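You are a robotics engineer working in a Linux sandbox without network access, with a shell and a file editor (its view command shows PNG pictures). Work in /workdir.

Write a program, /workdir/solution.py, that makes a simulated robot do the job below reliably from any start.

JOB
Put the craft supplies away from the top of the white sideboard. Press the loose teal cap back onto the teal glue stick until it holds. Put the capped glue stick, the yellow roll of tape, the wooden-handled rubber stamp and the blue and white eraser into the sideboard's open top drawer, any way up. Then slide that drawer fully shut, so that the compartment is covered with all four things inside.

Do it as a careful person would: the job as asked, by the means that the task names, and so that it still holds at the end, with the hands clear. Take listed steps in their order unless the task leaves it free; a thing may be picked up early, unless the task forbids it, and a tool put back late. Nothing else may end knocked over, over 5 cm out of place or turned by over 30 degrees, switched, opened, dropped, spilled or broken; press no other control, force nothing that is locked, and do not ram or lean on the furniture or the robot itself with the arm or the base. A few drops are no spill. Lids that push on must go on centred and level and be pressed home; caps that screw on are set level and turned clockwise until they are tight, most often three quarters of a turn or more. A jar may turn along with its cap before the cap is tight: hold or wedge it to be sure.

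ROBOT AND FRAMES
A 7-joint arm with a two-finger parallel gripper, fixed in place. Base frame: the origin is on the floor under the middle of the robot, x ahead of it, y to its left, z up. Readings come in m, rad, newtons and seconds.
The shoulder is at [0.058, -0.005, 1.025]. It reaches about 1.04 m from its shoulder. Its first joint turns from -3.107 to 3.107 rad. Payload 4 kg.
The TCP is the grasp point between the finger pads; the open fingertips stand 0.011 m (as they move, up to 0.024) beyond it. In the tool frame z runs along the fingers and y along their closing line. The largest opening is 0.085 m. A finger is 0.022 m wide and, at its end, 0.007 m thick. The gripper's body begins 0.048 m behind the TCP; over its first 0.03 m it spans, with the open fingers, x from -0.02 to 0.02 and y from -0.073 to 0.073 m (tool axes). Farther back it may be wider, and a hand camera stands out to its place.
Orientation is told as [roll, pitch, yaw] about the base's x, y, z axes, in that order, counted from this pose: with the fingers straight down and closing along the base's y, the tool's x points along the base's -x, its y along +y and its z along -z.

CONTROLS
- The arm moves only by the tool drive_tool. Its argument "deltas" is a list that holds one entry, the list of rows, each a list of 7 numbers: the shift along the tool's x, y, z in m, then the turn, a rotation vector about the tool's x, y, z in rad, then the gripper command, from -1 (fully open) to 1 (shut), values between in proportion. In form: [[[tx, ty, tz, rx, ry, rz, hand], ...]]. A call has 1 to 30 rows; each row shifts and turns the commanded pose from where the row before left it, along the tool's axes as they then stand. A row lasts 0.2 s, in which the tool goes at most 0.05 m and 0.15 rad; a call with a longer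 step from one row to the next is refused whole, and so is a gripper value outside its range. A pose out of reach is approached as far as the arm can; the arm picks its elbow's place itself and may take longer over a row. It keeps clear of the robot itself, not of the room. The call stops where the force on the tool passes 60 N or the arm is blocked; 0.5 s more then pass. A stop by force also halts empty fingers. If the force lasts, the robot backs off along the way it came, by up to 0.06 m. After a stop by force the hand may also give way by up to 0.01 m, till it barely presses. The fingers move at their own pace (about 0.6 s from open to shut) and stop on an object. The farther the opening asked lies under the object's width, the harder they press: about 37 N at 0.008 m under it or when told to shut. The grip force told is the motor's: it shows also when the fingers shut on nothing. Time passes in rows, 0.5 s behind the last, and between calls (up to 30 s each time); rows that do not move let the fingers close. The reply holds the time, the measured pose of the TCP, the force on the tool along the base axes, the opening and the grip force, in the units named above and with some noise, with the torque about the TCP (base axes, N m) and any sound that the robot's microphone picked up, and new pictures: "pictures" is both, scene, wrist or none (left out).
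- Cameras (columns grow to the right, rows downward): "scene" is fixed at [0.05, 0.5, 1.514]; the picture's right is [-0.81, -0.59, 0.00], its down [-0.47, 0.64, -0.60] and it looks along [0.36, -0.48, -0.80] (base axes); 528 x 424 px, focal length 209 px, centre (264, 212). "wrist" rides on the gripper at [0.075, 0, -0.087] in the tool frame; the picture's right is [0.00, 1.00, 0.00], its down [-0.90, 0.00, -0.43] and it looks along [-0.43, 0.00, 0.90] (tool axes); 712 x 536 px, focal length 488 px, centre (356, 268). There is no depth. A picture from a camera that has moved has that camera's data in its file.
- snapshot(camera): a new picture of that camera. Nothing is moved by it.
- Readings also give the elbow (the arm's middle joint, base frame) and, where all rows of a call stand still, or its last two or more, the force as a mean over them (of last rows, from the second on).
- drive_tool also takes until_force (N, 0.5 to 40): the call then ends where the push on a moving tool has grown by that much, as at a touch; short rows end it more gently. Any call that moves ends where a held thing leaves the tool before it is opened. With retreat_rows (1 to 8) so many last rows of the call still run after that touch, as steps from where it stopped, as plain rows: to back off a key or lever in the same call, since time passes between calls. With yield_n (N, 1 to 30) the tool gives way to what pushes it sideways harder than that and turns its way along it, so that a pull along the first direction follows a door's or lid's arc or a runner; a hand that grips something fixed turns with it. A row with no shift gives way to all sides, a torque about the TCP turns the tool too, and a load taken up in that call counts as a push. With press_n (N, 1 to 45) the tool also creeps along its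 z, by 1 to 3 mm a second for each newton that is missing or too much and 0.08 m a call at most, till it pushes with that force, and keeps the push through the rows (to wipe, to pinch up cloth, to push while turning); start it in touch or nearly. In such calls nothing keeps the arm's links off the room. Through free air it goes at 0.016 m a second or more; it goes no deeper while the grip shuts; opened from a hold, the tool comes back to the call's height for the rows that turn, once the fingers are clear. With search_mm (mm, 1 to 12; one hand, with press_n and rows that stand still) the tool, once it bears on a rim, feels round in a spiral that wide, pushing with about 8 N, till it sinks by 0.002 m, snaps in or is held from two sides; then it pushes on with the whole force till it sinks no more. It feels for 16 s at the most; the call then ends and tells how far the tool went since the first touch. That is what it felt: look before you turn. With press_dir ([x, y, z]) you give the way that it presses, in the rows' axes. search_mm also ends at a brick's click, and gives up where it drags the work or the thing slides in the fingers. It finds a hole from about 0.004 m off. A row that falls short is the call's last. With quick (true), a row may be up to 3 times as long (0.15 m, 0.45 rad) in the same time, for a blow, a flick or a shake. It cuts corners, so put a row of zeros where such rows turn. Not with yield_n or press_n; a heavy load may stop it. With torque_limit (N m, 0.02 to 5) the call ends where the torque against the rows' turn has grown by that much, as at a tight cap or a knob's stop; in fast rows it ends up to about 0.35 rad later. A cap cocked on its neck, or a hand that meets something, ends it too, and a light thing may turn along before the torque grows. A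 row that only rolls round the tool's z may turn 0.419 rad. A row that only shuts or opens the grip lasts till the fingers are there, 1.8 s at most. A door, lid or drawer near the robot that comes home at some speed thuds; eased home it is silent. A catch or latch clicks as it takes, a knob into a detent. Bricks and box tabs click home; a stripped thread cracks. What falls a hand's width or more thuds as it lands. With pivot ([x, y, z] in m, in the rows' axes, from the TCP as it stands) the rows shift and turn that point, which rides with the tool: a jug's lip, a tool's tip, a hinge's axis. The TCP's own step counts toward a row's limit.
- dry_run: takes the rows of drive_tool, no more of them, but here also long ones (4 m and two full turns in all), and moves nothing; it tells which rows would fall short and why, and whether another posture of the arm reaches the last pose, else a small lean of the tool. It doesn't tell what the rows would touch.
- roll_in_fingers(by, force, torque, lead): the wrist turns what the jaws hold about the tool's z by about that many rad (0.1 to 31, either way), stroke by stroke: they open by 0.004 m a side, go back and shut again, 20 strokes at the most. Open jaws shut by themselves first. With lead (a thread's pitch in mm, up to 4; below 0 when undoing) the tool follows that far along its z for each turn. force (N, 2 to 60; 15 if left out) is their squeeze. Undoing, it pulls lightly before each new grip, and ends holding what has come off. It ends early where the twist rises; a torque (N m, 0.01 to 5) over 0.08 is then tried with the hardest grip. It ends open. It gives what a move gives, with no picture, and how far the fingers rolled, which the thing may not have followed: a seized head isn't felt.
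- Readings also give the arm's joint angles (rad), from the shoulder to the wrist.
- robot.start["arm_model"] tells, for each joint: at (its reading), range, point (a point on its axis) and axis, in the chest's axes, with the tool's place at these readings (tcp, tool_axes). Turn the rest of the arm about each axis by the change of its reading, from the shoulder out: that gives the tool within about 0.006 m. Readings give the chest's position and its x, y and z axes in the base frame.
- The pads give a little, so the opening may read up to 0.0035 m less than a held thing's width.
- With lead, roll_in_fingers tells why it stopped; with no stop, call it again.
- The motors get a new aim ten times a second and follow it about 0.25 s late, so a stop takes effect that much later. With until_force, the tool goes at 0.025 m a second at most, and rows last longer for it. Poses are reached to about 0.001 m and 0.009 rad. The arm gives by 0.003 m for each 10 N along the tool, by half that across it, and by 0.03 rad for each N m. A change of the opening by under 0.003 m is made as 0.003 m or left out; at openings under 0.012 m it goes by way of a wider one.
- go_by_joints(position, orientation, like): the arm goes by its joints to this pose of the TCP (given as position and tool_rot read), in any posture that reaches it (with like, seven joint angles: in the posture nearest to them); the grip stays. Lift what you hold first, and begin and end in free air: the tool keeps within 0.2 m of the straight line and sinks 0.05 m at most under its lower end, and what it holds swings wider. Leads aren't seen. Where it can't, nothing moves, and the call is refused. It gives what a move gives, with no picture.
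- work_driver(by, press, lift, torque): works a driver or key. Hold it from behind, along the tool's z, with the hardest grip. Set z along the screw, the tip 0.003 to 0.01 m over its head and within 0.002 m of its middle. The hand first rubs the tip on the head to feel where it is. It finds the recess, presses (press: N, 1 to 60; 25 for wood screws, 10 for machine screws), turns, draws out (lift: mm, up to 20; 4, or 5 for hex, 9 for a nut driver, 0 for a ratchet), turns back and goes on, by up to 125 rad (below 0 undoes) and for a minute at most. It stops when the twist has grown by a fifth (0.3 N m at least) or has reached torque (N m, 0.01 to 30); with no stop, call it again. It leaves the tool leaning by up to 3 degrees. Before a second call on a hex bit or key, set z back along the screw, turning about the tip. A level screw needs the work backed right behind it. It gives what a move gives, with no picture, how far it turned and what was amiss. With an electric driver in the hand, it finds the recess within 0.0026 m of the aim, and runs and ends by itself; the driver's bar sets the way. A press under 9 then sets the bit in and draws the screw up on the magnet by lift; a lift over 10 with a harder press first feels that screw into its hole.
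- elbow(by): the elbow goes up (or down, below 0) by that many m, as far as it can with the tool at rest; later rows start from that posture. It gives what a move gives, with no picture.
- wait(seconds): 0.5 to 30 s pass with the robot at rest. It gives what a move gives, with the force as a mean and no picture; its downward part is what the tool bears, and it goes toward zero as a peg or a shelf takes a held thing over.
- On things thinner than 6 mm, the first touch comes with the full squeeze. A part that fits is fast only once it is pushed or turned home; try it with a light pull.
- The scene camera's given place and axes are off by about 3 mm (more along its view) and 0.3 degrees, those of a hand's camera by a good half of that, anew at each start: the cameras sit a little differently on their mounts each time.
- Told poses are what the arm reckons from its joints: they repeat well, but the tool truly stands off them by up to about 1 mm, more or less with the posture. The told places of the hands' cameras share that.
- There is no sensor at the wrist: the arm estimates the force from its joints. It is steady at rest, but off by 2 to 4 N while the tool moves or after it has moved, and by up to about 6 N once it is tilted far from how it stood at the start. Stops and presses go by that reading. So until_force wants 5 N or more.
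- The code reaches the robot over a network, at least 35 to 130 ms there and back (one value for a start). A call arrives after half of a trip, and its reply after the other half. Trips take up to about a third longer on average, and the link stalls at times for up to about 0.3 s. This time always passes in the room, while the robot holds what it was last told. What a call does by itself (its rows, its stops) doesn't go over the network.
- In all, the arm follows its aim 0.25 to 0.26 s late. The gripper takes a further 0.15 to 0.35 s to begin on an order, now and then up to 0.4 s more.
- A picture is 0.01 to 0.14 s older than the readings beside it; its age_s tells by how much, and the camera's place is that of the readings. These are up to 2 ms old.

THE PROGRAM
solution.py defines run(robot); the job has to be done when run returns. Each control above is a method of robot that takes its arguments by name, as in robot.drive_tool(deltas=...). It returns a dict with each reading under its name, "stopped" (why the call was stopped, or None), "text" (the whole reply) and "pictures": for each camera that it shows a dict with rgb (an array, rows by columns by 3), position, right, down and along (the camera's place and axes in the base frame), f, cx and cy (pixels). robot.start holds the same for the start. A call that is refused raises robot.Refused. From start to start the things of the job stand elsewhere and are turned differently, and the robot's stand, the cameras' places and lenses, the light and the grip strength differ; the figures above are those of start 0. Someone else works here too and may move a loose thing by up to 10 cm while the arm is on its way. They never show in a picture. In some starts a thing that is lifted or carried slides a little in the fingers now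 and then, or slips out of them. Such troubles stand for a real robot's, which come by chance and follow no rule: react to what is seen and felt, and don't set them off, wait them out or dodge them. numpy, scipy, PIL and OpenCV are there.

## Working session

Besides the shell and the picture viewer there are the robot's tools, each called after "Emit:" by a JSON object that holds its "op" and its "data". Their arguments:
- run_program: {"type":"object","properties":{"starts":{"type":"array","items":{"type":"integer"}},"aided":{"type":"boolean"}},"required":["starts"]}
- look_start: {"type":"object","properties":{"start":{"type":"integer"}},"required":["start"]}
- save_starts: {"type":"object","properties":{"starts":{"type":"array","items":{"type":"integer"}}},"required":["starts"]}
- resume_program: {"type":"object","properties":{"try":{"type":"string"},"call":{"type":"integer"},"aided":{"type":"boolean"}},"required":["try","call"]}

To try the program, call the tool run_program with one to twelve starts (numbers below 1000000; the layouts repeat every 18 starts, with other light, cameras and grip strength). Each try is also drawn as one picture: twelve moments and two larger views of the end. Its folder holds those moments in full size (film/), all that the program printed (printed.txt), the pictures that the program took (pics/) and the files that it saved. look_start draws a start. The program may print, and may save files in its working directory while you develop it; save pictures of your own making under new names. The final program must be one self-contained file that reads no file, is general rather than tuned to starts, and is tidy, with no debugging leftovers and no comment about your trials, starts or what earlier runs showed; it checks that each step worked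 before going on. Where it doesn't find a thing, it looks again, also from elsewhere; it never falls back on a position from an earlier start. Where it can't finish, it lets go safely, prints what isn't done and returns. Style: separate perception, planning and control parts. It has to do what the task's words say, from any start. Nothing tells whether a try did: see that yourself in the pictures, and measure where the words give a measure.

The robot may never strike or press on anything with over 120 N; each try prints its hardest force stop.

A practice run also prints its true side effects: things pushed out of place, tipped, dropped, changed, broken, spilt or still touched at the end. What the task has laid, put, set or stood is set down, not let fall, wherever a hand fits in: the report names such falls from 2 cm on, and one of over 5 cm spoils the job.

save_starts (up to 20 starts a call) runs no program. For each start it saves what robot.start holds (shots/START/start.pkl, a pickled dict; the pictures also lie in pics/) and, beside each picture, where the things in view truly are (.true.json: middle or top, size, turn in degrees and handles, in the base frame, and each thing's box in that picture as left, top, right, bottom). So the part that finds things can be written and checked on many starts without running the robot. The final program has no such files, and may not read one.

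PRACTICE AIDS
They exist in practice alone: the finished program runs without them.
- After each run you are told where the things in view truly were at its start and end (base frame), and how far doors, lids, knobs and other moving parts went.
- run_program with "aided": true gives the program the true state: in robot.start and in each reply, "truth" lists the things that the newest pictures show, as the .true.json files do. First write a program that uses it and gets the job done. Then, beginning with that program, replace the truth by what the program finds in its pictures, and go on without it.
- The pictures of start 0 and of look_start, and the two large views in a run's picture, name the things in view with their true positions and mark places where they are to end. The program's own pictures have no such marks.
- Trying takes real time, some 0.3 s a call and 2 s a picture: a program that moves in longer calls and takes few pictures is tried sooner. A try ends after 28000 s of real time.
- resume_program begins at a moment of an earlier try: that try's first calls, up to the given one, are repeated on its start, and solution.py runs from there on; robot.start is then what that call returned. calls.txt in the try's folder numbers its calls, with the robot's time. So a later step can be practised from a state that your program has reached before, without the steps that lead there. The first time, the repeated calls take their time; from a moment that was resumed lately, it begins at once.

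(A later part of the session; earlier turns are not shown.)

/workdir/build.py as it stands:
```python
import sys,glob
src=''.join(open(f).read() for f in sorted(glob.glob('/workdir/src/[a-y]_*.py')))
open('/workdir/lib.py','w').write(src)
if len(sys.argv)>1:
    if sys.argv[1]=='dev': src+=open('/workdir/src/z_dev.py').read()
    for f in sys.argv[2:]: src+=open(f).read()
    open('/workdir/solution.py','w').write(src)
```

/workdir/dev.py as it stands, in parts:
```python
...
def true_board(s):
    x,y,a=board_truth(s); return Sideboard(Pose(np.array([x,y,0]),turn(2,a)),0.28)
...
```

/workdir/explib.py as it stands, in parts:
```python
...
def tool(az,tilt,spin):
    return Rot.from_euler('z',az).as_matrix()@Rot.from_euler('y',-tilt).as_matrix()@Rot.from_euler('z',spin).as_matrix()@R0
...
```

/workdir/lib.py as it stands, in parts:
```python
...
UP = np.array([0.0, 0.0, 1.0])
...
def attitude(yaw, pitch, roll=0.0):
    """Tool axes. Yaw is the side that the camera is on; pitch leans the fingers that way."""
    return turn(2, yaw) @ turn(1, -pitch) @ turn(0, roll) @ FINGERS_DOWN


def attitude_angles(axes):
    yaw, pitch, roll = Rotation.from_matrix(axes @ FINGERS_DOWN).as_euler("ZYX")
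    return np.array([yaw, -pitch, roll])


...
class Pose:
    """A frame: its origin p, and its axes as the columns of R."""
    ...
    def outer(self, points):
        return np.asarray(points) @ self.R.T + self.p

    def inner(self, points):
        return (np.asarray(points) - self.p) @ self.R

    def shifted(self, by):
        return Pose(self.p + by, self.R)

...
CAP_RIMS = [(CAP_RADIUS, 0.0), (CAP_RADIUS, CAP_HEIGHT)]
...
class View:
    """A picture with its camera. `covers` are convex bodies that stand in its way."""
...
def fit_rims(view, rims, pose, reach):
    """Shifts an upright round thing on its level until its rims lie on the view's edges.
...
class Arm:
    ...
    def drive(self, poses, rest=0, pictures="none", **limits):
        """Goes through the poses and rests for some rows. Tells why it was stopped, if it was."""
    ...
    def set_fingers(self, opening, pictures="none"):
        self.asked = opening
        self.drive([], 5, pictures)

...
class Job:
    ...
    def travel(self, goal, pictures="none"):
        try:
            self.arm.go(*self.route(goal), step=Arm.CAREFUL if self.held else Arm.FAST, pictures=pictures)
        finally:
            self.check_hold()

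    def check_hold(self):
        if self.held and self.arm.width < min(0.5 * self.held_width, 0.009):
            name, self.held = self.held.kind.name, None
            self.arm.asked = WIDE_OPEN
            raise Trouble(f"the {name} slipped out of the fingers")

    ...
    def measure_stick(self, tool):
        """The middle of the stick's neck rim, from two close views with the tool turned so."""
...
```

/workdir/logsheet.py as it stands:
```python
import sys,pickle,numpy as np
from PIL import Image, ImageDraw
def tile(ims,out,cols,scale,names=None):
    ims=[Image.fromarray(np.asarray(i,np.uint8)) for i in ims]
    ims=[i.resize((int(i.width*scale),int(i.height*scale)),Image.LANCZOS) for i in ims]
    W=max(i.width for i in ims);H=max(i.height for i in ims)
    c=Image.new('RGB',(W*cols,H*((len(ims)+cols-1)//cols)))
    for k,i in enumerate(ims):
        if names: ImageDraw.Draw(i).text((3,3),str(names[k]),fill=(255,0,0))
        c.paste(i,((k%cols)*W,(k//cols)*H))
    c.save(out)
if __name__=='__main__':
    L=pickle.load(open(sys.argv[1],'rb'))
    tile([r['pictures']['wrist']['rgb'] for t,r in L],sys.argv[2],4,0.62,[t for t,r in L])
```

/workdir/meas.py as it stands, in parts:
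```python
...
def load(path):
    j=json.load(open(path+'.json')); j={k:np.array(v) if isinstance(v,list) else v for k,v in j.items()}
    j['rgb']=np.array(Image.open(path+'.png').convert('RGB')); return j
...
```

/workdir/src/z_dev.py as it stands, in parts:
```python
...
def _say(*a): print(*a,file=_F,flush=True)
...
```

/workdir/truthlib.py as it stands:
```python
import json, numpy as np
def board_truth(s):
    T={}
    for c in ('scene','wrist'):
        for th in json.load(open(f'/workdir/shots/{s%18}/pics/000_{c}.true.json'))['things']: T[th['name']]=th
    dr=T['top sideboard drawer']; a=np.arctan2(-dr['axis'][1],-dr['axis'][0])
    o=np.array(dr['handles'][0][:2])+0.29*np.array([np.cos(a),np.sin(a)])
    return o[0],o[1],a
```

Emit:
{"op": "run_program", "data": {"starts": [1,2], "aided": true}}

```text
start 1: the program ran to its end; ended at 201 s after 105 calls; force stops 0; side effects: glue stick/cap is still touched; picture: runs/014_start1/film.png
truly, at the start (base frame, m): glue stick middle [0.349, 0.629, 0.842], turned -129.0 degrees; washi tape roll middle [0.436, 0.687, 0.807], turned -28.0 degrees; top sideboard drawer inside top [0.219, 0.601, 0.576], turned -45.0 degrees; rubber stamp middle [0.475, 0.604, 0.839], turned -125.0 degrees; eraser middle [0.599, 0.667, 0.806], turned -18.0 degrees; top sideboard drawer middle [0.176, 0.557, 0.628], slid to 0.28 (shut 0.0, open 0.348)
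truly, at the end (base frame, m): glue stick middle [0.348, 0.626, 0.842], turned -129.0 degrees; washi tape roll middle [0.436, 0.687, 0.807], turned -28.0 degrees; rubber stamp middle [0.475, 0.604, 0.839], turned -125.0 degrees; eraser middle [0.599, 0.667, 0.806], turned -18.0 degrees; top sideboard drawer middle [0.176, 0.557, 0.628], slid to 0.28 (shut 0.0, open 0.348); glue stick cap middle [0.296, 0.621, 0.91], turned 96.0 degrees; kitchen scale middle [0.252, 0.876, 0.809], turned -45.0 degrees; measuring jug middle [0.521, 0.848, 0.872], turned -15.0 degrees; sponge middle [0.593, 0.437, 0.816]; thread spool middle [0.186, 0.424, 0.597], turned -43.0 degrees; tall glass middle [0.677, 0.718, 0.875], turned 45.0 degrees; water mister middle [0.401, 1.025, 0.912], turned -45.0 degrees; highlighter middle [0.024, 0.58, 0.584], turned -48.0 degrees
truly, parts that move: top sideboard drawer slides from 0 (shut) to 348 (open) mm: 280 at the start, 280 to 280 on the way, 280 at the end; kitchen scale tare button slides from 0 (shut) to 2 (open) mm: -0 at the start, -0 to -0 on the way, -0 at the end; book press platen slides from 0 (shut) to 56 (open) mm: 0 at the start, 0 to 0 on the way, 0 at the end; Advent journal cover turns from 0 (shut) to 175 (open) degrees: -0 at the start, -0 to -0 on the way, -0 at the end
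self.cap_stick)
    ~~~~~~~~~~~~^^^^^^^^^^^^^^^^
  File "solution.py", line 1348, in persist
    return step(*arguments)
  File "solution.py", line 1390, in g
    try: r=f(*a,**k)
           ~^^^^^^^^
  File "solution.py", line 1299, in cap_stick
    if self.seat_cap(tool, foot, rim):
       ~~~~~~~~~~~~~^^^^^^^^^^^^^^^^^
  File "solution.py", line 1447, in _seat
    raise SystemError
SystemError

start 2: the program ran to its end; ended at 189 s after 103 calls; force stops 0; side effects: glue stick/cap is still touched; picture: runs/014_start2/film.png
truly, at the start (base frame, m): glue stick middle [0.686, 0.237, 0.842], turned -101.0 degrees; washi tape roll middle [0.897, 0.041, 0.807], turned -6.0 degrees; top sideboard drawer inside top [0.58, 0.27, 0.576], turned -90.0 degrees; rubber stamp middle [0.81, -0.151, 0.839], turned 100.0 degrees; eraser middle [0.722, 0.092, 0.806], turned 46.0 degrees; top sideboard drawer middle [0.518, 0.27, 0.628], slid to 0.28 (shut 0.0, open 0.348); glue stick cap middle [0.73, 0.157, 0.812], turned 0.0 degrees
truly, at the end (base frame, m): glue stick middle [0.682, 0.235, 0.842], turned -101.0 degrees; top sideboard drawer inside top [0.58, 0.27, 0.576], turned -90.0 degrees; rubber stamp middle [0.81, -0.151, 0.839], turned 100.0 degrees; eraser middle [0.722, 0.092, 0.806], turned 46.0 degrees; top sideboard drawer middle [0.518, 0.27, 0.628], slid to 0.28 (shut 0.0, open 0.348); glue stick cap middle [0.64, 0.269, 0.911], turned -50.0 degrees; kitchen scale tare button middle [0.712, 0.392, 0.819], slid to -0.0 (shut 0.0, open 0.002); kitchen scale middle [0.798, 0.447, 0.809], turned -90.0 degrees; measuring jug middle [0.968, 0.237, 0.872], turned -60.0 degrees; thread spool middle [0.433, 0.216, 0.597], turned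 -86.0 degrees; thread spool middle [0.431, 0.168, 0.597], turned -88.0 degrees; art brush middle [0.972, 0.05, 0.924], turned 94.0 degrees; sponge middle [0.728, -0.11, 0.816]; art brush middle [0.983, 0.057, 0.926], turned 98.0 degrees; water mister middle [1.008, 0.447, 0.912], turned -90.0 degrees; highlighter middle [0.427, 0.393, 0.584], turned -93.0 degrees
truly, parts that move: top sideboard drawer slides from 0 (shut) to 348 (open) mm: 280 at the start, 280 to 280 on the way, 280 at the end; kitchen scale tare button slides from 0 (shut) to 2 (open) mm: -0 at the start, -0 to -0 on the way, -0 at the end; water mister trigger turns from 0 (shut) to 20 (open) degrees: -0 at the start, -0 to -0 on the way, -0 at the end; book press platen slides from 0 (shut) to 56 (open) mm: 0 at the start, 0 to 0 on the way, 0 at the end; Advent journal cover turns from 0 (shut) to 175 (open) degrees: -0 at the start, -0 to -0 on the way, -0 at the end
self.cap_stick)
    ~~~~~~~~~~~~^^^^^^^^^^^^^^^^
  File "solution.py", line 1348, in persist
    return step(*arguments)
  File "solution.py", line 1390, in g
    try: r=f(*a,**k)
           ~^^^^^^^^
  File "solution.py", line 1299, in cap_stick
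    if self.seat_cap(tool, foot, rim):
       ~~~~~~~~~~~~~^^^^^^^^^^^^^^^^^
  File "solution.py", line 1447, in _seat
    raise SystemError
SystemError
```

```bash
cd /workdir && for s in 1 2; do grep -E "^hook" runs/014_start$s/trace.txt | sed 's/  */ /g; s/\[ /[/g; s/ \]/]/g'; done; grep -n "line 1348" -m1 runs/014_start1/trace.txt; wc -l solution.py
```

```text
hook (0, 0) bias [-0.2 -0.6] [-0.3 0.1 3.9] [-2.3 0.3 0.5] [1.1 0.1 0.4] [0.9 0.3 -0.3] [0.1 -0.7 -0.5] OUT 4.0 moved [0.4 0.2 -0.1]
hook (1.3, 0) bias [-0.5 -0.4] [0.4 -0.2 4.7] [-1.2 -0.5 1.7] [2.3 0.2 0.7] [2.1 0.1 -1.8] [0.9 -0.7 -4.4] IN -0.0 moved [0.1 0. 0.]
hook (-1.3, 0) bias [-0.8 -0.7] [-1.9 0.4 5.4] [-3.3 0.1 1.7] [-0.3 0.1 0.8] [-0.3 0. -0.1] [-1. 0.6 -0.2] OUT 4.0 moved [-1.7 -0.4 0.2]
hook (0, 1.3) bias [-1.2 -0.] [-0.3 1. 5.3] [-1.9 0.7 2.] [0.5 1.2 1.4] [1.2 0.8 -0.4] [0.2 0.7 -0.3] OUT 4.0 moved [-0.7 0.3 0.4]
hook (0, -1.3) bias [-2.2 -0.3] [0.2 -0.9 5.4] [-1. -1. 2.] [1.4 -1.3 1.4] [2.2 -1.1 -0.8] [1.1 -1.1 -0.7] OUT 2.0 moved [0.5 -0.3 -0.]
hook (1, 1) bias [-1.9 -0.4] [0.8 1.6 5.5] [-0.5 1.2 2.1] [2.4 1.1 2.3] [2.5 1.6 -0.9] [1.7 1.5 -0.7] OUT 4.0 moved [1.1 0.5 -0.8]
hook (-1, -1) bias [1.2 -0.] [-1.9 -1. 3.5] [-3.5 -1.1 0.5] [-0.1 -0.7 -0.4] [-0.1 -0.9 0.1] [-0. -1.5 -0.] OUT 6.0 moved [-1.3 -1.2 0.3]
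hook (1, -1) bias [0.8 0.] [0. -0.8 3.6] [-0.6 -1. 0.6] [1.8 -0.8 -0.4] [1.7 -1. -2.5] [0.4 -1.4 -5.] IN 0.0 moved [0.3 0. 0.4]
hook (-1, 1) bias [0.3 -0.9] [-1.2 1.9 3.9] [-3.1 1.6 0.9] [0. 1.4 0.2] [0.3 1.4 -0.7] [-0.1 1.4 -0.8] OUT 5.0 moved [-1. 0.8 -0.]
hook (0, 0) bias [-0.3 -1.5] [-0.5 0.9 4.9] [-2.2 0.7 0.9] [1.1 0.4 0.6] [0.9 0.7 -1.3] [-0.1 0.6 -5.5] IN 0.0 moved [0.5 -0.1 0.7]
hook (1.3, 0) bias [-0.3 -0.8] [1. 0. 4.7] [-1. 0.4 1.7] [2.9 0.2 1.7] [2.3 -0.2 -2.3] [0.7 0.1 -4.2] IN 0.0 moved [0. 0.3 -0.1]
hook (-1.3, 0) bias [-0.6 -1.2] [-1.8 0.2 4.5] [-2.1 0.5 4.2] [-0.2 0.2 0.7] [0.5 0.2 -0.8] [-0.3 0.3 -0.9] OUT 3.0 moved [-1.5 -0.1 -0.1]
hook (0, 1.3) bias [-0.2 -1.2] [-0.9 1.7 5.] [-2.1 1.9 0.8] [0.6 1.6 1.5] [0.7 1.8 -0.6] [0.1 1.5 -0.8] OUT 3.0 moved [-1.3 0.6 -0.7]
hook (0, -1.3) bias [-0.9 -0.4] [-0.1 -1.7 5.2] [-1.8 -1.3 2.3] [1.4 -1.7 1.6] [1.6 -1.3 -0.1] [0.6 -1.5 -0.1] OUT 5.0 moved [-0.4 -0.6 0.3]
hook (1, 1) bias [-0.8 -0.5] [0.8 0.7 5.1] [-1.1 0.8 2.1] [1.8 0.5 2.1] [1.9 1. -0.3] [1.2 1.1 -0.3] OUT 5.0 moved [0.1 -0.1 0.5]
hook (-1, -1) bias [-0.9 -1.1] [-1.4 -0.9 5.6] [-2.4 -0.2 4.2] [-0.6 -0.4 1.6] [0.2 -0.9 -0.7] [-1. -0.4 -1.] OUT 1.0 moved [-1.5 0.1 -0.4]
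hook (1, -1) bias [-1.4 -0.9] [0.9 -1.3 5.7] [-0.2 -0.9 2.8] [2.5 -1.1 1.9] [2.4 -1.5 0.] [2.1 -1.3 -0.4] OUT 3.0 moved [0.5 -0.2 0.4]
hook (-1, 1) bias [-1. -0.9] [-1.8 0.5 6.6] [-2.3 1. 4.3] [0.6 0.5 4.3] [-0.3 1.3 -0.3] [-0.6 1.5 -0.7] OUT 2.0 moved [-0.9 0.2 -0.3]
203:  File "solution.py", line 1348, in persist
1448 solution.py
```

```bash
cd /workdir && cat > x_drop.py <<'EOF'

def _seat(self,tool,foot,rim):
    arm=self.arm; ey=tool[:,1]; ex=np.cross(UP,ey); E=np.array([ex,ey,UP]); foot0=foot.copy()
    rel=lambda: np.round(E@(arm.pose.outer(foot)-rim)*1e3,1)
    at=lambda z,off: Pose(rim+off+z*1e-3*UP-tool@foot,tool)
    def cap():
        t=[t for t in arm.reading['truth'] if t['name']=='glue stick cap'][0]; return t['centre'][2],t['tilt']
    for e in [(0,0),(1.3,0),(-1.3,0),(0,1.3),(0,-1.3),(.7,.7),(-.7,-.7),(1,-1),(-1,1)]:
        off=(e[0]*ex+e[1]*ey)*1e-3
        self.travel(at(24,off))
        arm.drive([at(18,off),at(14,off),at(11,off)],2)
        bias=arm.pose.outer(foot)-at(11,off).outer(foot); bias[2]=0; off=off-bias
        arm.drive([at(z,off) for z in (10,8,6,4,2,1)],1); a=rel(); out=[]
        for k in range(4):
            arm.set_fingers(self.held_width+0.006,'wrist'); z,tilt=cap(); out.append((z,tilt))
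            if z<0.882: break
            arm.set_fingers(0.0)
        else:
            _say('drop',e,a,out,'OUT'); 
            arm.drive([at(z,off) for z in (2,6,10,16,24)],0)
            new=self.measure_stick(tool)
            if new is None: break
            rim=new; continue
        dz=-8.2
        arm.drive([at(z,-bias) for z in (-3,-6,dz)],2); arm.set_fingers(0.0,'wrist'); b=rel()
        pose=arm.pose; view=View(arm.reading['pictures']['wrist'])
        level=rim[2]+dz*1e-3
        fit,sc=fit_rims(view,CAP_RIMS,Pose(np.array([*rim[:2],level]),np.eye(3)),0.004)
        seen=E@(fit.p-rim)*1e3
        foot=pose.inner(rim+dz*1e-3*UP)
        arm.drive([arm.aim.shifted(z*1e-3*UP) for z in (2,5,9,14,20,26,32)],0)
        self.check_hold()
        new=self.measure_stick(tool)
        _say('drop',e,a,out,'IN regrip',b,'seen',np.round(seen[:2],2),round(sc,2),'moved',None if new is None else np.round(E@(new-rim)*1e3,1))
        if new is None: break
        rim=new
    raise SystemExit
Job.seat_cap=_seat
_run2=run
def run(robot):
    try: _run2(robot)
    except SystemExit: pass
EOF
python build.py dev x_drop.py
```

```text
(no output)
```

Emit:
{"op": "run_program", "data": {"starts": [1,2], "aided": true}}

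```text
start 1: the program ran to its end; ended at 249 s after 114 calls; force stops 0; side effects: glue stick/cap is still touched; picture: runs/015_start1/film.png
truly, at the start (base frame, m): glue stick middle [0.349, 0.629, 0.842], turned -129.0 degrees; washi tape roll middle [0.436, 0.687, 0.807], turned -28.0 degrees; top sideboard drawer inside top [0.219, 0.601, 0.576], turned -45.0 degrees; rubber stamp middle [0.475, 0.604, 0.839], turned -125.0 degrees; eraser middle [0.599, 0.667, 0.806], turned -18.0 degrees; top sideboard drawer middle [0.176, 0.557, 0.628], slid to 0.28 (shut 0.0, open 0.348)
truly, at the end (base frame, m): glue stick middle [0.35, 0.626, 0.842], turned -125.0 degrees; washi tape roll middle [0.436, 0.687, 0.807], turned -28.0 degrees; rubber stamp middle [0.475, 0.604, 0.839], turned -125.0 degrees; eraser middle [0.599, 0.667, 0.806], turned -18.0 degrees; top sideboard drawer middle [0.176, 0.557, 0.628], slid to 0.28 (shut 0.0, open 0.348); glue stick cap middle [0.296, 0.621, 0.911], turned 101.0 degrees; kitchen scale middle [0.252, 0.876, 0.809], turned -45.0 degrees; measuring jug middle [0.521, 0.848, 0.872], turned -15.0 degrees; sponge middle [0.593, 0.437, 0.816]; thread spool middle [0.12, 0.493, 0.597], turned -57.0 degrees; thread spool middle [0.186, 0.424, 0.597], turned -43.0 degrees; tall glass middle [0.677, 0.718, 0.875], turned 45.0 degrees; water mister middle [0.401, 1.025, 0.912], turned -45.0 degrees; highlighter middle [0.024, 0.58, 0.584], turned -48.0 degrees
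truly, parts that move: top sideboard drawer slides from 0 (shut) to 348 (open) mm: 280 at the start, 280 to 280 on the way, 280 at the end; kitchen scale tare button slides from 0 (shut) to 2 (open) mm: -0 at the start, -0 to -0 on the way, -0 at the end; book press platen slides from 0 (shut) to 56 (open) mm: 0 at the start, 0 to 0 on the way, 0 at the end; Advent journal cover turns from 0 (shut) to 175 (open) degrees: -0 at the start, -0 to -0 on the way, -0 at the end

start 2: the program ran to its end; ended at 187 s after 87 calls; force stops 0; side effects: glue stick is still touched; picture: runs/015_start2/film.png
truly, at the start (base frame, m): glue stick middle [0.686, 0.237, 0.842], turned -101.0 degrees; washi tape roll middle [0.897, 0.041, 0.807], turned -6.0 degrees; top sideboard drawer inside top [0.58, 0.27, 0.576], turned -90.0 degrees; rubber stamp middle [0.81, -0.151, 0.839], turned 100.0 degrees; eraser middle [0.722, 0.092, 0.806], turned 46.0 degrees; top sideboard drawer middle [0.518, 0.27, 0.628], slid to 0.28 (shut 0.0, open 0.348); glue stick cap middle [0.73, 0.157, 0.812], turned 0.0 degrees
truly, at the end (base frame, m): glue stick middle [0.667, 0.185, 0.872], turned -99.0 degrees; washi tape roll middle [0.897, 0.041, 0.807], turned -6.0 degrees; top sideboard drawer inside top [0.579, 0.27, 0.576], turned -90.0 degrees; rubber stamp middle [0.81, -0.151, 0.839], turned 100.0 degrees; eraser middle [0.722, 0.092, 0.806], turned 46.0 degrees; top sideboard drawer middle [0.518, 0.27, 0.628], slid to 0.28 (shut 0.0, open 0.348); measuring jug middle [0.968, 0.237, 0.872], turned -60.0 degrees; sponge middle [0.728, -0.11, 0.816]; kitchen scale middle [0.798, 0.447, 0.809], turned -90.0 degrees; art brush middle [0.972, 0.05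, 0.924], turned 94.0 degrees; art brush middle [0.983, 0.057, 0.926], turned 98.0 degrees; glue stick cap middle [0.554, 0.253, 0.588], turned 109.0 degrees; tall glass middle [0.986, 0.035, 0.875], turned 0.0 degrees; art brush middle [1.0, 0.052, 0.926], turned 50.0 degrees; thread spool middle [0.434, 0.264, 0.597], turned -102.0 degrees; water mister middle [1.008, 0.447, 0.912], turned -90.0 degrees
truly, parts that move: top sideboard drawer slides from 0 (shut) to 348 (open) mm: 280 at the start, 280 to 280 on the way, 280 at the end; kitchen scale tare button slides from 0 (shut) to 2 (open) mm: -0 at the start, -0 to -0 on the way, -0 at the end; water mister trigger turns from 0 (shut) to 20 (open) degrees: -0 at the start, -0 to -0 on the way, -0 at the end; book press platen slides from 0 (shut) to 56 (open) mm: 0 at the start, 0 to 0 on the way, 0 at the end; Advent journal cover turns from 0 (shut) to 175 (open) degrees: -0 at the start, -0 to -0 on the way, -0 at the end
```

```bash
cd /workdir && for s in 1 2; do grep -E "^drop|Error" runs/015_start$s/trace.txt | sed 's/  */ /g; s/\[ /[/g; s/ \]/]/g'; done
```

```text
drop (0, 0) [0.7 0.2 0.4] [(0.883, 11), (0.88, 0)] IN regrip [0.6 0.2 -8.1] seen [0.82 1.07] 0.56 moved [0.2 0.2 0.5]
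drop (1.3, 0) [1.1 -0.2 0.5] [(0.884, 16), (0.884, 15), (0.884, 15), (0.884, 15)] OUT
drop (-1.3, 0) [-0.7 -0.2 6.6] [(0.88, 0)] IN regrip [-0.9 -0.4 -9.2] seen [-1.36 0.87] 0.54 moved [-2.2 0.1 -0.4]
drop (0, 1.3) [0. 0.9 0.2] [(0.884, 17), (0.883, 13), (0.883, 13), (0.883, 12)] OUT
drop (0, -1.3) [1.2 -1. 6.9] [(0.88, 0)] IN regrip [-0.3 0.3 -9.2] seen [1.54 1.09] 0.53 moved [0.7 -0.1 -0.1]
drop (0.7, 0.7) [1. 0.7 -0.7] [(0.884, 17), (0.88, 0)] IN regrip [0.2 -0.5 -9.9] seen [0.03 0.65] 0.53 moved [-0.1 0.4 0.2]
drop (-0.7, -0.7) [-0.8 0.1 -0.4] [(0.88, 0)] IN regrip [0. 0.4 -10.2] seen [1.33 0.2] 0.53 moved [-0.3 0.1 -0.3]
drop (1, -1) [1.2 -1. 0.2] [(0.88, 0)] IN regrip [0.4 -0.6 -10.2] seen [0.9 -0.81] 0.52 moved [0.2 -0.1 0.2]
drop (-1, 1) [-0.6 0.6 -1.] [(0.884, 16), (0.883, 13), (0.883, 13), (0.883, 13)] OUT
drop (0, 0) [0.5 0.6 1.3] [(0.884, 17), (0.884, 17), (0.884, 17), (0.884, 17)] OUT
drop (1.3, 0) [0.9 0.3 1.3] [(0.884, 15), (0.884, 15), (0.884, 15), (0.884, 15)] OUT
drop (-1.3, 0) [-1.9 0.2 0.7] [(0.883, 13), (0.883, 13), (0.883, 12), (0.883, 12)] OUT
drop (0, 1.3) [1.3 1.2 6.3] [(0.884, 16), (0.884, 15), (0.884, 15), (0.884, 15)] OUT
drop (0, -1.3) [1. -1.5 4.8] [(0.88, 0)] IN regrip [-0.7 -0.5 -8.2] seen [-4.85 -0.67] 0.51 moved [-5.6 -1.3 0.3]
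drop (0.7, 0.7) [2.6 1.1 6.8] [(0.588, 90)] IN regrip [0.4 0.3 -8.9] seen [-0.23 -0.09] 0.5 moved None
```

```bash
cd /workdir && cat > x_hook.py <<'EOF'

def _seat(self,tool,foot,rim):
    arm=self.arm; ey=tool[:,1]; ex=np.cross(UP,ey); E=np.array([ex,ey,UP])
    rel=lambda: np.round(E@(arm.pose.outer(foot)-rim)*1e3,1)
    yaw,pitch,roll=attitude_angles(tool)
    def at(th,dx,z,off):
        R=attitude(yaw,pitch+th,roll); return Pose(rim+off-dx*1e-3*ex+z*1e-3*UP-R@foot,R)
    T=0.22
    for e in [(0,0),(1.,0),(-1.,0),(0,.9),(0,-.9),(.6,.6),(-.6,-.6),(.6,-.6),(-.6,.6),(0,0)]:
        off=(e[0]*ex+e[1]*ey)*1e-3; bias=np.zeros(3)
        self.travel(at(T,0,24,off))
        out=[]
        for leg,gain in (([(T,0,19),(T,0,15),(T,0,12)],1),([(T,0,10),(T,0,8.5)],.5),([(T,0,6),(T,0,4),(T,0,3)],.5),([(T,1.8,2.8),(T,1.8,1.5),(T,1.8,.3)],.3),([(T,0,.2),(T,-2,0)],0),
                    ([(T,-2,-1),(.7*T,-2,-1.8),(.4*T,-2,-2.5),(0,-1.8,-3.5)],0),([(0,-.8,-4.5),(0,0,-5.5)],0)):
            arm.drive([at(*w,off-bias) for w in leg],2 if gain else 1); out.append(rel())
            bias=bias+gain*(arm.pose.outer(foot)-at(*leg[-1],off).outer(foot))
        f=arm.force
        arm.drive([at(0,0,z,off-bias) for z in (-3,0,3,6,10,16,24)],0)
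        self.check_hold()
        new=self.measure_stick(tool)
        _say('hook',e,*out[2:],'IN' if out[-1][2]<-3.5 else 'OUT',np.round(f[2]),'moved',None if new is None else np.round(E@(new-rim)*1e3,1))
        if new is None: break
        rim=new
    raise SystemExit
Job.seat_cap=_seat
_run2=run
def run(robot):
    try: _run2(robot)
    except SystemExit: pass
EOF
python build.py dev x_hook.py
```

```text
(no output)
```

Emit:
{"op": "run_program", "data": {"starts": [1,2], "aided": true}}

```text
start 1: the program ran to its end; ended at 238 s after 124 calls; force stops 0; side effects: glue stick/cap is still touched; picture: runs/016_start1/film.png
truly, at the start (base frame, m): glue stick middle [0.349, 0.629, 0.842], turned -129.0 degrees; washi tape roll middle [0.436, 0.687, 0.807], turned -28.0 degrees; top sideboard drawer inside top [0.219, 0.601, 0.576], turned -45.0 degrees; rubber stamp middle [0.475, 0.604, 0.839], turned -125.0 degrees; eraser middle [0.599, 0.667, 0.806], turned -18.0 degrees; top sideboard drawer middle [0.176, 0.557, 0.628], slid to 0.28 (shut 0.0, open 0.348)
truly, at the end (base frame, m): glue stick middle [0.349, 0.629, 0.842], turned -129.0 degrees; washi tape roll middle [0.436, 0.687, 0.807], turned -28.0 degrees; rubber stamp middle [0.475, 0.604, 0.839], turned -125.0 degrees; eraser middle [0.599, 0.667, 0.806], turned -18.0 degrees; top sideboard drawer middle [0.176, 0.557, 0.628], slid to 0.28 (shut 0.0, open 0.348); glue stick cap middle [0.379, 0.585, 0.911], turned 100.0 degrees; sponge middle [0.593, 0.437, 0.816]; measuring jug middle [0.521, 0.848, 0.872], turned -15.0 degrees; tall glass middle [0.677, 0.718, 0.875], turned 45.0 degrees; kitchen scale middle [0.252, 0.876, 0.809], turned -45.0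 degrees; Advent journal cover middle [0.756, 0.57, 0.819], turned to -0.0 degrees (shut 0.0, open 175.0); Advent journal middle [0.755, 0.572, 0.81], turned -45.0 degrees; thread spool middle [0.153, 0.459, 0.597], turned -41.0 degrees; thread spool middle [0.12, 0.493, 0.597], turned -57.0 degrees
truly, parts that move: top sideboard drawer slides from 0 (shut) to 348 (open) mm: 280 at the start, 280 to 280 on the way, 280 at the end; kitchen scale tare button slides from 0 (shut) to 2 (open) mm: -0 at the start, -0 to -0 on the way, -0 at the end; book press platen slides from 0 (shut) to 56 (open) mm: 0 at the start, 0 to 0 on the way, 0 at the end; Advent journal cover turns from 0 (shut) to 175 (open) degrees: -0 at the start, -0 to -0 on the way, -0 at the end

start 2: the program ran to its end; ended at 228 s after 123 calls; force stops 0; side effects: glue stick/cap is still touched; picture: runs/016_start2/film.png
truly, at the start (base frame, m): glue stick middle [0.686, 0.237, 0.842], turned -101.0 degrees; washi tape roll middle [0.897, 0.041, 0.807], turned -6.0 degrees; top sideboard drawer inside top [0.58, 0.27, 0.576], turned -90.0 degrees; rubber stamp middle [0.81, -0.151, 0.839], turned 100.0 degrees; eraser middle [0.722, 0.092, 0.806], turned 46.0 degrees; top sideboard drawer middle [0.518, 0.27, 0.628], slid to 0.28 (shut 0.0, open 0.348); glue stick cap middle [0.73, 0.157, 0.812], turned 0.0 degrees
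truly, at the end (base frame, m): glue stick middle [0.684, 0.235, 0.842], turned -101.0 degrees; washi tape roll middle [0.897, 0.041, 0.807], turned -6.0 degrees; top sideboard drawer inside top [0.58, 0.27, 0.576], turned -90.0 degrees; rubber stamp middle [0.81, -0.151, 0.839], turned 100.0 degrees; eraser middle [0.722, 0.092, 0.806], turned 46.0 degrees; top sideboard drawer middle [0.518, 0.27, 0.628], slid to 0.28 (shut 0.0, open 0.348); glue stick cap middle [0.674, 0.184, 0.915], turned -50.0 degrees; measuring jug middle [0.968, 0.237, 0.872], turned -60.0 degrees; kitchen scale middle [0.798, 0.447, 0.809], turned -90.0 degrees; sponge middle [0.728, -0.11, 0.816]; art brush middle [0.972, 0.05, 0.924], turned 94.0 degrees; art brush middle [0.983, 0.057, 0.926], turned 98.0 degrees; art brush middle [1.0, 0.052, 0.926], turned 50.0 degrees; tall glass middle [0.986, 0.035, 0.875], turned 0.0 degrees; thread spool middle [0.431, 0.168, 0.597], turned -88.0 degrees; Advent journal middle [0.938, -0.129, 0.81], turned -90.0 degrees
truly, parts that move: top sideboard drawer slides from 0 (shut) to 348 (open) mm: 280 at the start, 280 to 280 on the way, 280 at the end; kitchen scale tare button slides from 0 (shut) to 2 (open) mm: -0 at the start, -0 to -0 on the way, -0 at the end; water mister trigger turns from 0 (shut) to 20 (open) degrees: -0 at the start, -0 to -0 on the way, -0 at the end; book press platen slides from 0 (shut) to 56 (open) mm: 0 at the start, 0 to 0 on the way, 0 at the end; Advent journal cover turns from 0 (shut) to 175 (open) degrees: -0 at the start, -0 to -0 on the way, -0 at the end
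```

```bash
cd /workdir && for s in 1 2; do grep -E "^hook|Error" runs/016_start$s/trace.txt | sed 's/  */ /g; s/\[ /[/g; s/ \]/]/g'; done
```

```text
hook (0, 0) [0. 0.1 3.4] [-1.5 -0.3 0.9] [2.5 -0.1 -0.7] [1.7 -0.4 -3.8] [0.3 0.4 -5.3] IN -0.0 moved [-0.1 -0.1 0.1]
hook (1.0, 0) [1.1 -0.3 3.1] [-0.6 0.2 0.8] [2.4 -0.2 0.1] [2.6 0.4 -4.3] [0.7 -0.2 -5.5] IN 0.0 moved [0. 0. 0.2]
hook (-1.0, 0) [-0.7 0.2 3.5] [-3. -0.3 0.9] [0.7 0.1 -0.3] [0.4 0.3 -3.7] [-0.8 0.2 -5.9] IN -0.0 moved [0.1 0.3 -0.3]
hook (0, 0.9) [0.1 1. 3.3] [-1.7 0.9 0.2] [1.5 0.9 -0.2] [1.5 1. -4.1] [-0.2 0.8 -5.8] IN -0.0 moved [0.3 -0.1 -0.1]
hook (0, -0.9) [0.1 -0.6 2.4] [-1.8 -0.9 0.7] [2.3 -1.4 0.2] [2.2 -1.2 -3.2] [0.2 -1.3 -4.4] IN -0.0 moved [0. -0.1 -0.]
hook (0.6, 0.6) [0.6 0.5 2.9] [-0.7 0.2 0.5] [2.3 0.8 -0.4] [2.4 0.8 -4.] [0.8 1.4 -5.3] IN 0.0 moved [0. 0. 0.5]
hook (-0.6, -0.6) [-0.2 -0.9 2.8] [-2.4 -0.4 0.1] [1.7 -0.6 0.2] [1.9 -0.4 -3.] [-0.8 0.2 -5.] IN 1.0 moved [-0.1 -0.1 -0.]
hook (0.6, -0.6) [1.3 -0.7 3.2] [-1.2 -0.5 0.4] [2.5 -0.8 -0.5] [1.9 -0.3 -3.7] [0.7 -0.8 -5.4] IN -1.0 moved [0. 0.2 -0.6]
hook (-0.6, 0.6) [-0.4 0.3 3.] [-2.3 0.5 0.3] [1.3 0.1 -0.] [0.8 0.4 -4.1] [-0.7 0. -5.6] IN 1.0 moved [-0.4 0.1 -0.1]
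hook (0, 0) [0. 0. 2.8] [-2. 0.4 0.4] [2. -0.3 -0.4] [1.7 0.6 -4.] [0.1 -0.1 -4.8] IN 1.0 moved [0.2 -0.1 0.4]
hook (0, 0) [0. 0.2 2.5] [-1.9 -0.5 0.7] [1.6 0.1 -0.2] [2. -0.3 -3.6] [-0.1 -0.4 -4.9] IN -1.0 moved [0.4 0.2 0.4]
hook (1.0, 0) [1.2 0. 3.4] [-0.5 0. -0.] [3.1 -0.1 -0.7] [3.2 -0.2 -3.6] [1.2 -0.1 -5.7] IN -1.0 moved [-0.2 0.2 -0.8]
hook (-1.0, 0) [-1.1 0.4 3.] [-2.6 0.4 0.2] [0.8 0.1 -0.3] [1.2 0.1 -3.8] [-1.2 0.2 -5.1] IN -2.0 moved [-0.2 -0. 0.5]
hook (0, 0.9) [0.4 0.8 2.5] [-1. 0.6 -0.1] [2.1 0.7 -0.4] [1.9 1. -3.7] [0.1 0.9 -4.7] IN -1.0 moved [0.2 0. 0.2]
hook (0, -0.9) [-0.4 -1.1 3.2] [-0.8 -0.9 3.2] [2.3 -1.2 3.] [2.2 -1.1 -2.2] [1.1 -1. -2.4] OUT 3.0 moved [-1.9 -0.5 -0.5]
hook (0.6, 0.6) [0.9 0.5 3.2] [-0.2 0.7 3.1] [2.8 0.5 2.7] [2.7 0.1 -2.5] [1.8 -0.1 -2.7] OUT 4.0 moved [-2.1 1.3 0.2]
hook (-0.6, -0.6) [-0.3 -1.1 3.2] [-1.7 -0.6 2.9] [2. -0.6 2.8] [3.5 -0.6 4.4] [2.9 -0.8 3.6] OUT 10.0 moved [-0.1 -0.2 -0.2]
hook (0.6, -0.6) [0.7 -1. 3.3] [-1.1 -0.6 1.3] [3.6 -0.5 1.7] [4.5 -0.3 2.7] [3.5 -0.5 2.8] OUT 11.0 moved [0.5 0.2 0.4]
hook (-0.6, 0.6) [-0.8 0.5 3.1] [-2. 0.5 1.1] [1.7 0. 1.5] [2.8 -0. 2.7] [1.1 0. 2.6] OUT 9.0 moved [0.3 -0.4 0.2]
hook (0, 0) [0.1 -0.1 3.] [-1.5 0.1 1.2] [2.2 -0.2 1.] [3.2 -0.3 2.4] [1.6 -0.1 2.2] OUT 10.0 moved [-0.1 0.2 -0.1]
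```

```bash
cd /workdir && cat runs/01[3-6]_start*/trace.txt | grep TEXT | sed -E 's/[-0-9.]+//g' | sort | uniq -c | sort -rn | head; grep -n "STOP\|^!" runs/012_start6/trace.txt | cut -c1-260; head -12 runs/012_start6/trace.txt | cut -c1-220; tail -22 runs/012_start6/trace.txt | head -12 | cut -c1-220; grep -n -B6 -A6 "thud" runs/012_start3/trace.txt | cut -c1-250
```

```text
4:  #2 13 t3.0 p[-0.0595, 0.3771, 1.1246] w0.0853 F[0.5, 1.1, -0.2] q[1.5, 0.2, -0.4, 1.4, -0.0, 1.5, 1.0] STOP: the arm was blocked (arm near the robot's body); the commanded pose i  g0.0 
66:  #21 7 t46.5 p[0.4022, 0.6151, 0.8957] w0.0265 F[-0.7, -1.0, 0.7] q[1.0, 0.8, -0.1, 1.2, 0.1, 0.8, -0.1] until_force=18 STOP: the force on the tool changed by as much as was asked; the commanded  HEARD:snap g40.4 
73:  #25 9 t55.6 p[0.1917, 0.5033, 0.6712] w0.0265 F[-1.2, 0.6, 0.4] q[1.4, 1.0, 0.1, 2.0, 0.2, -0.2, -0.2] until_force=6 STOP: the force on the tool changed by as much as was asked; the commanded   g40.7 
102:  #37 9 t82.5 p[0.2471, 0.4461, 0.6024] w0.0421 F[-0.5, -0.6, 1.8] q[1.1, 1.1, -0.0, 2.0, 0.1, -0.3, 0.1] until_force=6 STOP: the force on the tool changed by as much as was asked; the commanded   g40.9 
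130:  #50 9 t111.0 p[0.1356, 0.5607, 0.6653] w0.0273 F[-2.0, -0.7, -0.5] q[1.3, 1.0, -0.1, 1.7, 0.3, 0.2, -0.1] until_force=6 STOP: the force on the tool changed by as much as was asked; the commanded   g40.9 
131:  #51 8 t112.1 p[0.1352, 0.5606, 0.6654] w0.0273 F[-0.8, -0.4, 0.4] q[1.3, 1.0, -0.1, 1.7, 0.3, 0.2, -0.1] until_force=6 STOP: the force on the tool changed by as much as was asked; the commanded   g40.6 
159:  #64 9 t164.8 p[0.2979, 0.4208, 0.6024] w0.0219 F[2.4, 1.0, 2.1] q[1.8, 1.3, 0.6, 1.7, -0.2, 0.3, -1.6] until_force=6 STOP: the force on the tool changed by as much as was asked; the commanded   g40.8 
179:  #74 10 t193.4 p[0.2501, 0.5648, 0.7525] w0.0 F[-1.3, -2.2, 1.3] q[2.0, 1.1, 0.9, 2.0, 0.8, -0.3, -1.8] until_force=15 STOP: the force on the tool changed by as much as was asked; the commanded  HEARD:click g29.6 
181:  #76 7 t200.2 p[0.207, 0.5225, 0.8755] w0.0 F[-1.5, -0.7, 0.7] q[2.1, 0.7, 0.8, 2.1, -0.8, 0.0, 0.1] STOP: the arm was blocked (arm near the robot's body); the commanded pose i  g29.2 
182:!shut_drawer Stopped stopped in row 5: the arm was blocked (arm near the robot's body); the commanded pose is now the measured one
183:!run Stopped stopped in row 5: the arm was blocked (arm near the robot's body); the commanded pose is now the measured one
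>run _
>find_sideboard _
  #1 12 t1.6 p[-0.015, 0.379, 1.1224] w0.0853 F[-0.3, -1.2, -1.3] q[1.5, 0.2, -0.4, 1.4, 0.1, 1.6, 1.3]   g0.0 
  #2 13 t3.0 p[-0.0595, 0.3771, 1.1246] w0.0853 F[0.5, 1.1, -0.2] q[1.5, 0.2, -0.4, 1.4, -0.0, 1.5, 1.0] STOP: the arm was blocked (arm near the robot's body); the commanded pose i  g0.0 
  #3 19 t7.4 p[0.1699, 0.4584, 1.1332] w0.0853 F[-0.08, -0.23, -0.33] q[1.3, 0.0, -0.2, 1.7, 0.3, 0.9, -0.6]   g0.1 PIC1
=fit_sideboard [<board [0.784, -0.585, -0.222, 0.275]> 0.6029]
=fit_sideboard [<board [0.784, -0.585, -0.223, 0.275]> 0.6035]
=fit_sideboard [<board [0.777, -0.584, -0.225, 0.276]> 0.5948]
=find_sideboard _
>survey _ _
  #4 10 t12.4 p[0.1824, 0.6607, 1.0953] w0.0853 F[-1.84, 1.2, 1.11] q[1.5, 0.4, -0.1, 1.4, 0.6, 0.7, -0.8]   g0.0 PIC2
  #5 10 t15.0 p[0.3305, 0.5073, 1.095] w0.0853 F[-1.6, 0.94, -1.01] q[1.1, 0.2, -0.1, 1.8, 0.4, 0.5, -0.6]   g0.1 PIC3
  File "solution.py", line 1418, in run
    try: _run(_Robot(robot))
         ~~~~^^^^^^^^^^^^^^^
  File "solution.py", line 1368, in run
    Job(robot).run()
    ~~~~~~~~~~~~~~^^
  File "solution.py", line 1390, in g
    try: r=f(*a,**k)
           ~^^^^^^^^
  File "solution.py", line 1360, in run
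    self.shut_drawer()
    ~~~~~~~~~~~~~~~~^^
179-  #68 6 t142.9 p[0.8878, 0.2085, 0.826] w0.0853 F[-0.5, -1.3, 1.7] q[0.6, 1.2, 0.7, 0.9, -0.3, 0.5, -0.5] until_force=8   g0.1 
180-  #69 5 t144.9 p[0.8878, 0.2083, 0.8259] w0.062 F[-0.5, -0.95, 1.8] q[0.6, 1.2, 0.7, 0.9, -0.3, 0.5, -0.5]   g29.7 PIC16
181->set_down _ [[[0.4077, 0.2598, 0.576] 0.2413] [[0.4078, 0.2798, 0.576] 0.2233] ..] [0 -0.15]
182-=plan_set_downs [<[0.4877, 0.2635, 0.602] [-1.57, 0.75, 0.0]> <[0.4874, 0.3003, 0.6039] [-1.05, 0.6, 0.0]> ..]
183-=can_do True
184-  #71 30 t170.5 p[0.4887, 0.2626, 0.8294] w0.062 F[0.9, -0.5, 3.6] q[1.3, 1.4, 1.3, 1.1, -0.5, 1.6, -1.9]   g29.8 
185:  #72 11 t172.1 p[0.4888, 0.2639, 0.7434] w0.0 F[0.5, -0.7, 2.9] q[1.3, 1.5, 1.2, 1.1, -0.6, 1.6, -1.9] STOP: the held thing left the tool; the commanded pose is now the measured  HEARD:thud g2.7 
186-!set_down Trouble the eraser slipped out of the fingers
187-!stow Trouble the eraser slipped out of the fingers
188->let_go _
189-  #73 5 t174.1 p[0.489, 0.2635, 0.7432] w0.02 F[0.78, -0.51, 2.74] q[1.3, 1.5, 1.2, 1.1, -0.6, 1.6, -1.9]   g0.0 
190-  #74 6 t175.8 p[0.4887, 0.2642, 0.7842] w0.02 F[-0.2, -0.5, 3.5] q[1.3, 1.4, 1.2, 1.1, -0.6, 1.6, -1.9]   g0.0 
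191-  #75 6 t177.6 p[0.4891, 0.2637, 0.9104] w0.02 F[1.18, -0.08, 3.53] q[1.3, 1.3, 1.3, 1.0, -0.4, 1.8, -1.8]   g0.1 
```

```bash
cd /workdir && python - <<'EOF'
import pickle,numpy as np
from dev import *
for s in range(18):
    st=pickle.load(open(f'shots/{s}/start.pkl','rb'))
    b=true_board(s)
    print(s,'head',round(np.degrees(b.heading)),'robot uv',np.round(b.frame.inner(np.zeros(3))[:2],2),'tcp',np.round(st['position'],2),'q',np.round(st['joint angles'],1),'elbow',np.round(st['elbow'],2))
st=pickle.load(open('shots/0/start.pkl','rb'))
print(st['arm_model']); print(st['text'])
EOF
```

```text
0 head 0 robot uv [-0.64 -0.27] tcp [ 0.47 -0.28  1.08] q [-0.3  0.5  0.5  1.2 -0.2  1.5 -2.4] elbow [ 0.24 -0.06  1.4 ]
1 head 45 robot uv [-0.64 -0.27] tcp [0.13 0.35 1.11] q [ 1.4  0.1 -0.   1.5  0.   1.5  1.8] elbow [0.07 0.04 1.44]
2 head 0 robot uv [-0.64 -0.27] tcp [0.42 0.1  1.13] q [-0.6  0.4 -1.4  1.4  0.4  1.6  2.5] elbow [ 0.17 -0.1   1.42]
3 head 0 robot uv [-0.59 -0.42] tcp [0.2  0.39 1.11] q [ 1.2  0.2  0.   1.4 -0.   1.5  1.9] elbow [0.1  0.1  1.43]
4 head -45 robot uv [-0.59 -0.32] tcp [ 0.43 -0.33  1.08] q [-0.5  0.5  0.5  1.2 -0.2  1.6 -2.3] elbow [ 0.23 -0.09  1.4 ]
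5 head 45 robot uv [-0.59 -0.22] tcp [0.28 0.25 1.13] q [ 0.8  0.  -0.   1.5  0.   1.6  2.3] elbow [0.08 0.01 1.44]
6 head 45 robot uv [-0.59 -0.22] tcp [-0.03  0.37  1.12] q [ 1.5  0.2 -0.4  1.4  0.1  1.6  1.3] elbow [0.07 0.08 1.44]
7 head 45 robot uv [-0.64  0.03] tcp [0.31 0.34 1.1 ] q [ 1.   0.3  0.1  1.4 -0.   1.5  2.3] elbow [0.12 0.09 1.43]
8 head 0 robot uv [-0.64 -0.07] tcp [ 0.43 -0.16  1.12] q [ 0.   0.2  0.5  1.4 -0.1  1.6 -2.6] elbow [ 0.16 -0.01  1.43]
9 head 0 robot uv [-0.64 -0.17] tcp [ 0.43 -0.07  1.08] q [ 0.5  0.2  0.9  1.6 -0.1  1.4 -2.8] elbow [0.14 0.04 1.44]
10 head 90 robot uv [-0.64  0.13] tcp [0.27 0.26 1.16] q [ 0.9  0.1 -0.   1.5  0.   1.6  2.3] elbow [0.08 0.01 1.45]
11 head 0 robot uv [-0.64  0.18] tcp [0.43 0.17 1.13] q [-0.1  0.3 -0.8  1.3  0.2  1.6  2.5] elbow [ 0.18 -0.02  1.43]
12 head -45 robot uv [-0.64  0.18] tcp [ 0.44 -0.14  1.12] q [ 0.1  0.2  0.6  1.4 -0.1  1.5 -2.7] elbow [0.16 0.   1.43]
13 head 45 robot uv [-0.64  0.13] tcp [ 0.43 -0.01  1.16] q [ 2.1 -0.5  1.4  1.4  0.5  1.8  2.6] elbow [ 0.17 -0.17  1.39]
14 head 0 robot uv [-0.64 -0.27] tcp [0.28 0.36 1.07] q [ 1.   0.3 -0.   1.5  0.   1.4  2.1] elbow [0.13 0.1  1.43]
15 head -90 robot uv [-0.59 -0.32] tcp [-0.07 -0.37  1.13] q [-1.6  0.2  0.5  1.4 -0.1  1.6 -1.1] elbow [ 0.06 -0.08  1.44]
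16 head 0 robot uv [-0.64 -0.07] tcp [0.49 0.15 1.12] q [-0.1  0.4 -0.7  1.2  0.3  1.6  2.6] elbow [ 0.23 -0.03  1.41]
17 head -90 robot uv [-0.64 -0.27] tcp [ 0.34 -0.3   1.1 ] q [-0.8  0.2  0.   1.4 -0.   1.5 -2.3] elbow [ 0.13 -0.08  1.43]
{'at': [-0.32306, 0.45466, 0.47473, 1.2048, -0.20176, 1.52681, -2.37853], 'range': [[-3.05433, 3.05433], [-2.19911, 2.19911], [-3.05433, 3.05433], [0.03491, 2.53073], [-3.05433, 3.05433], [-2.04204, 2.04204], [-3.05433, 3.05433]], 'point': [[0.06, 0.0, -0.1284], [0.0583, -0.0051, 0.0], [0.1439, -0.0405, 0.189], [0.2358, -0.0653, 0.3767], [0.3904, -0.2048, 0.3664], [0.4669, -0.278, 0.3619], [0.467, -0.278, 0.1944]], 'axis': [[0.0, 0.0, 1.0], [0.3174, 0.9483, 0.0], [-0.4165, 0.1394, -0.8984], [0.6717, 0.7131, -0.2008], [-0.7211, 0.6915, 0.0432], [0.6921, 0.7218, -0.0006], [-0.0001, 0.0009, 1.0]], 'slides': [False, False, False, False, False, False, False], 'tcp': [0.467, -0.2781, 0.0524], 'tool_axes': [[-1.0, 0.0013, -0.0001], [0.0013, 1.0, -0.0009], [0.0001, -0.0009, -1.0]]}
time: 0.0
position: [0.4669, -0.2782, 1.0773]
tool_rot: [-0.002, 0.0, -0.002]
wrist_force: [0.0, 0.0, 0.0]
torque: [0.0, 0.0, 0.0]
grip_width: 0.0853
grasp_force: 0.2
joint angles: [-0.323, 0.456, 0.475, 1.204, -0.202, 1.527, -2.379]
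elbow: [0.2361, -0.0649, 1.402]
chest position: [-0.0, -0.0001, 1.0248]
chest axes: [[1.0, 0.0, 0.0], [0.0, 1.0, 0.0], [0.0, 0.0, 1.0]]
```

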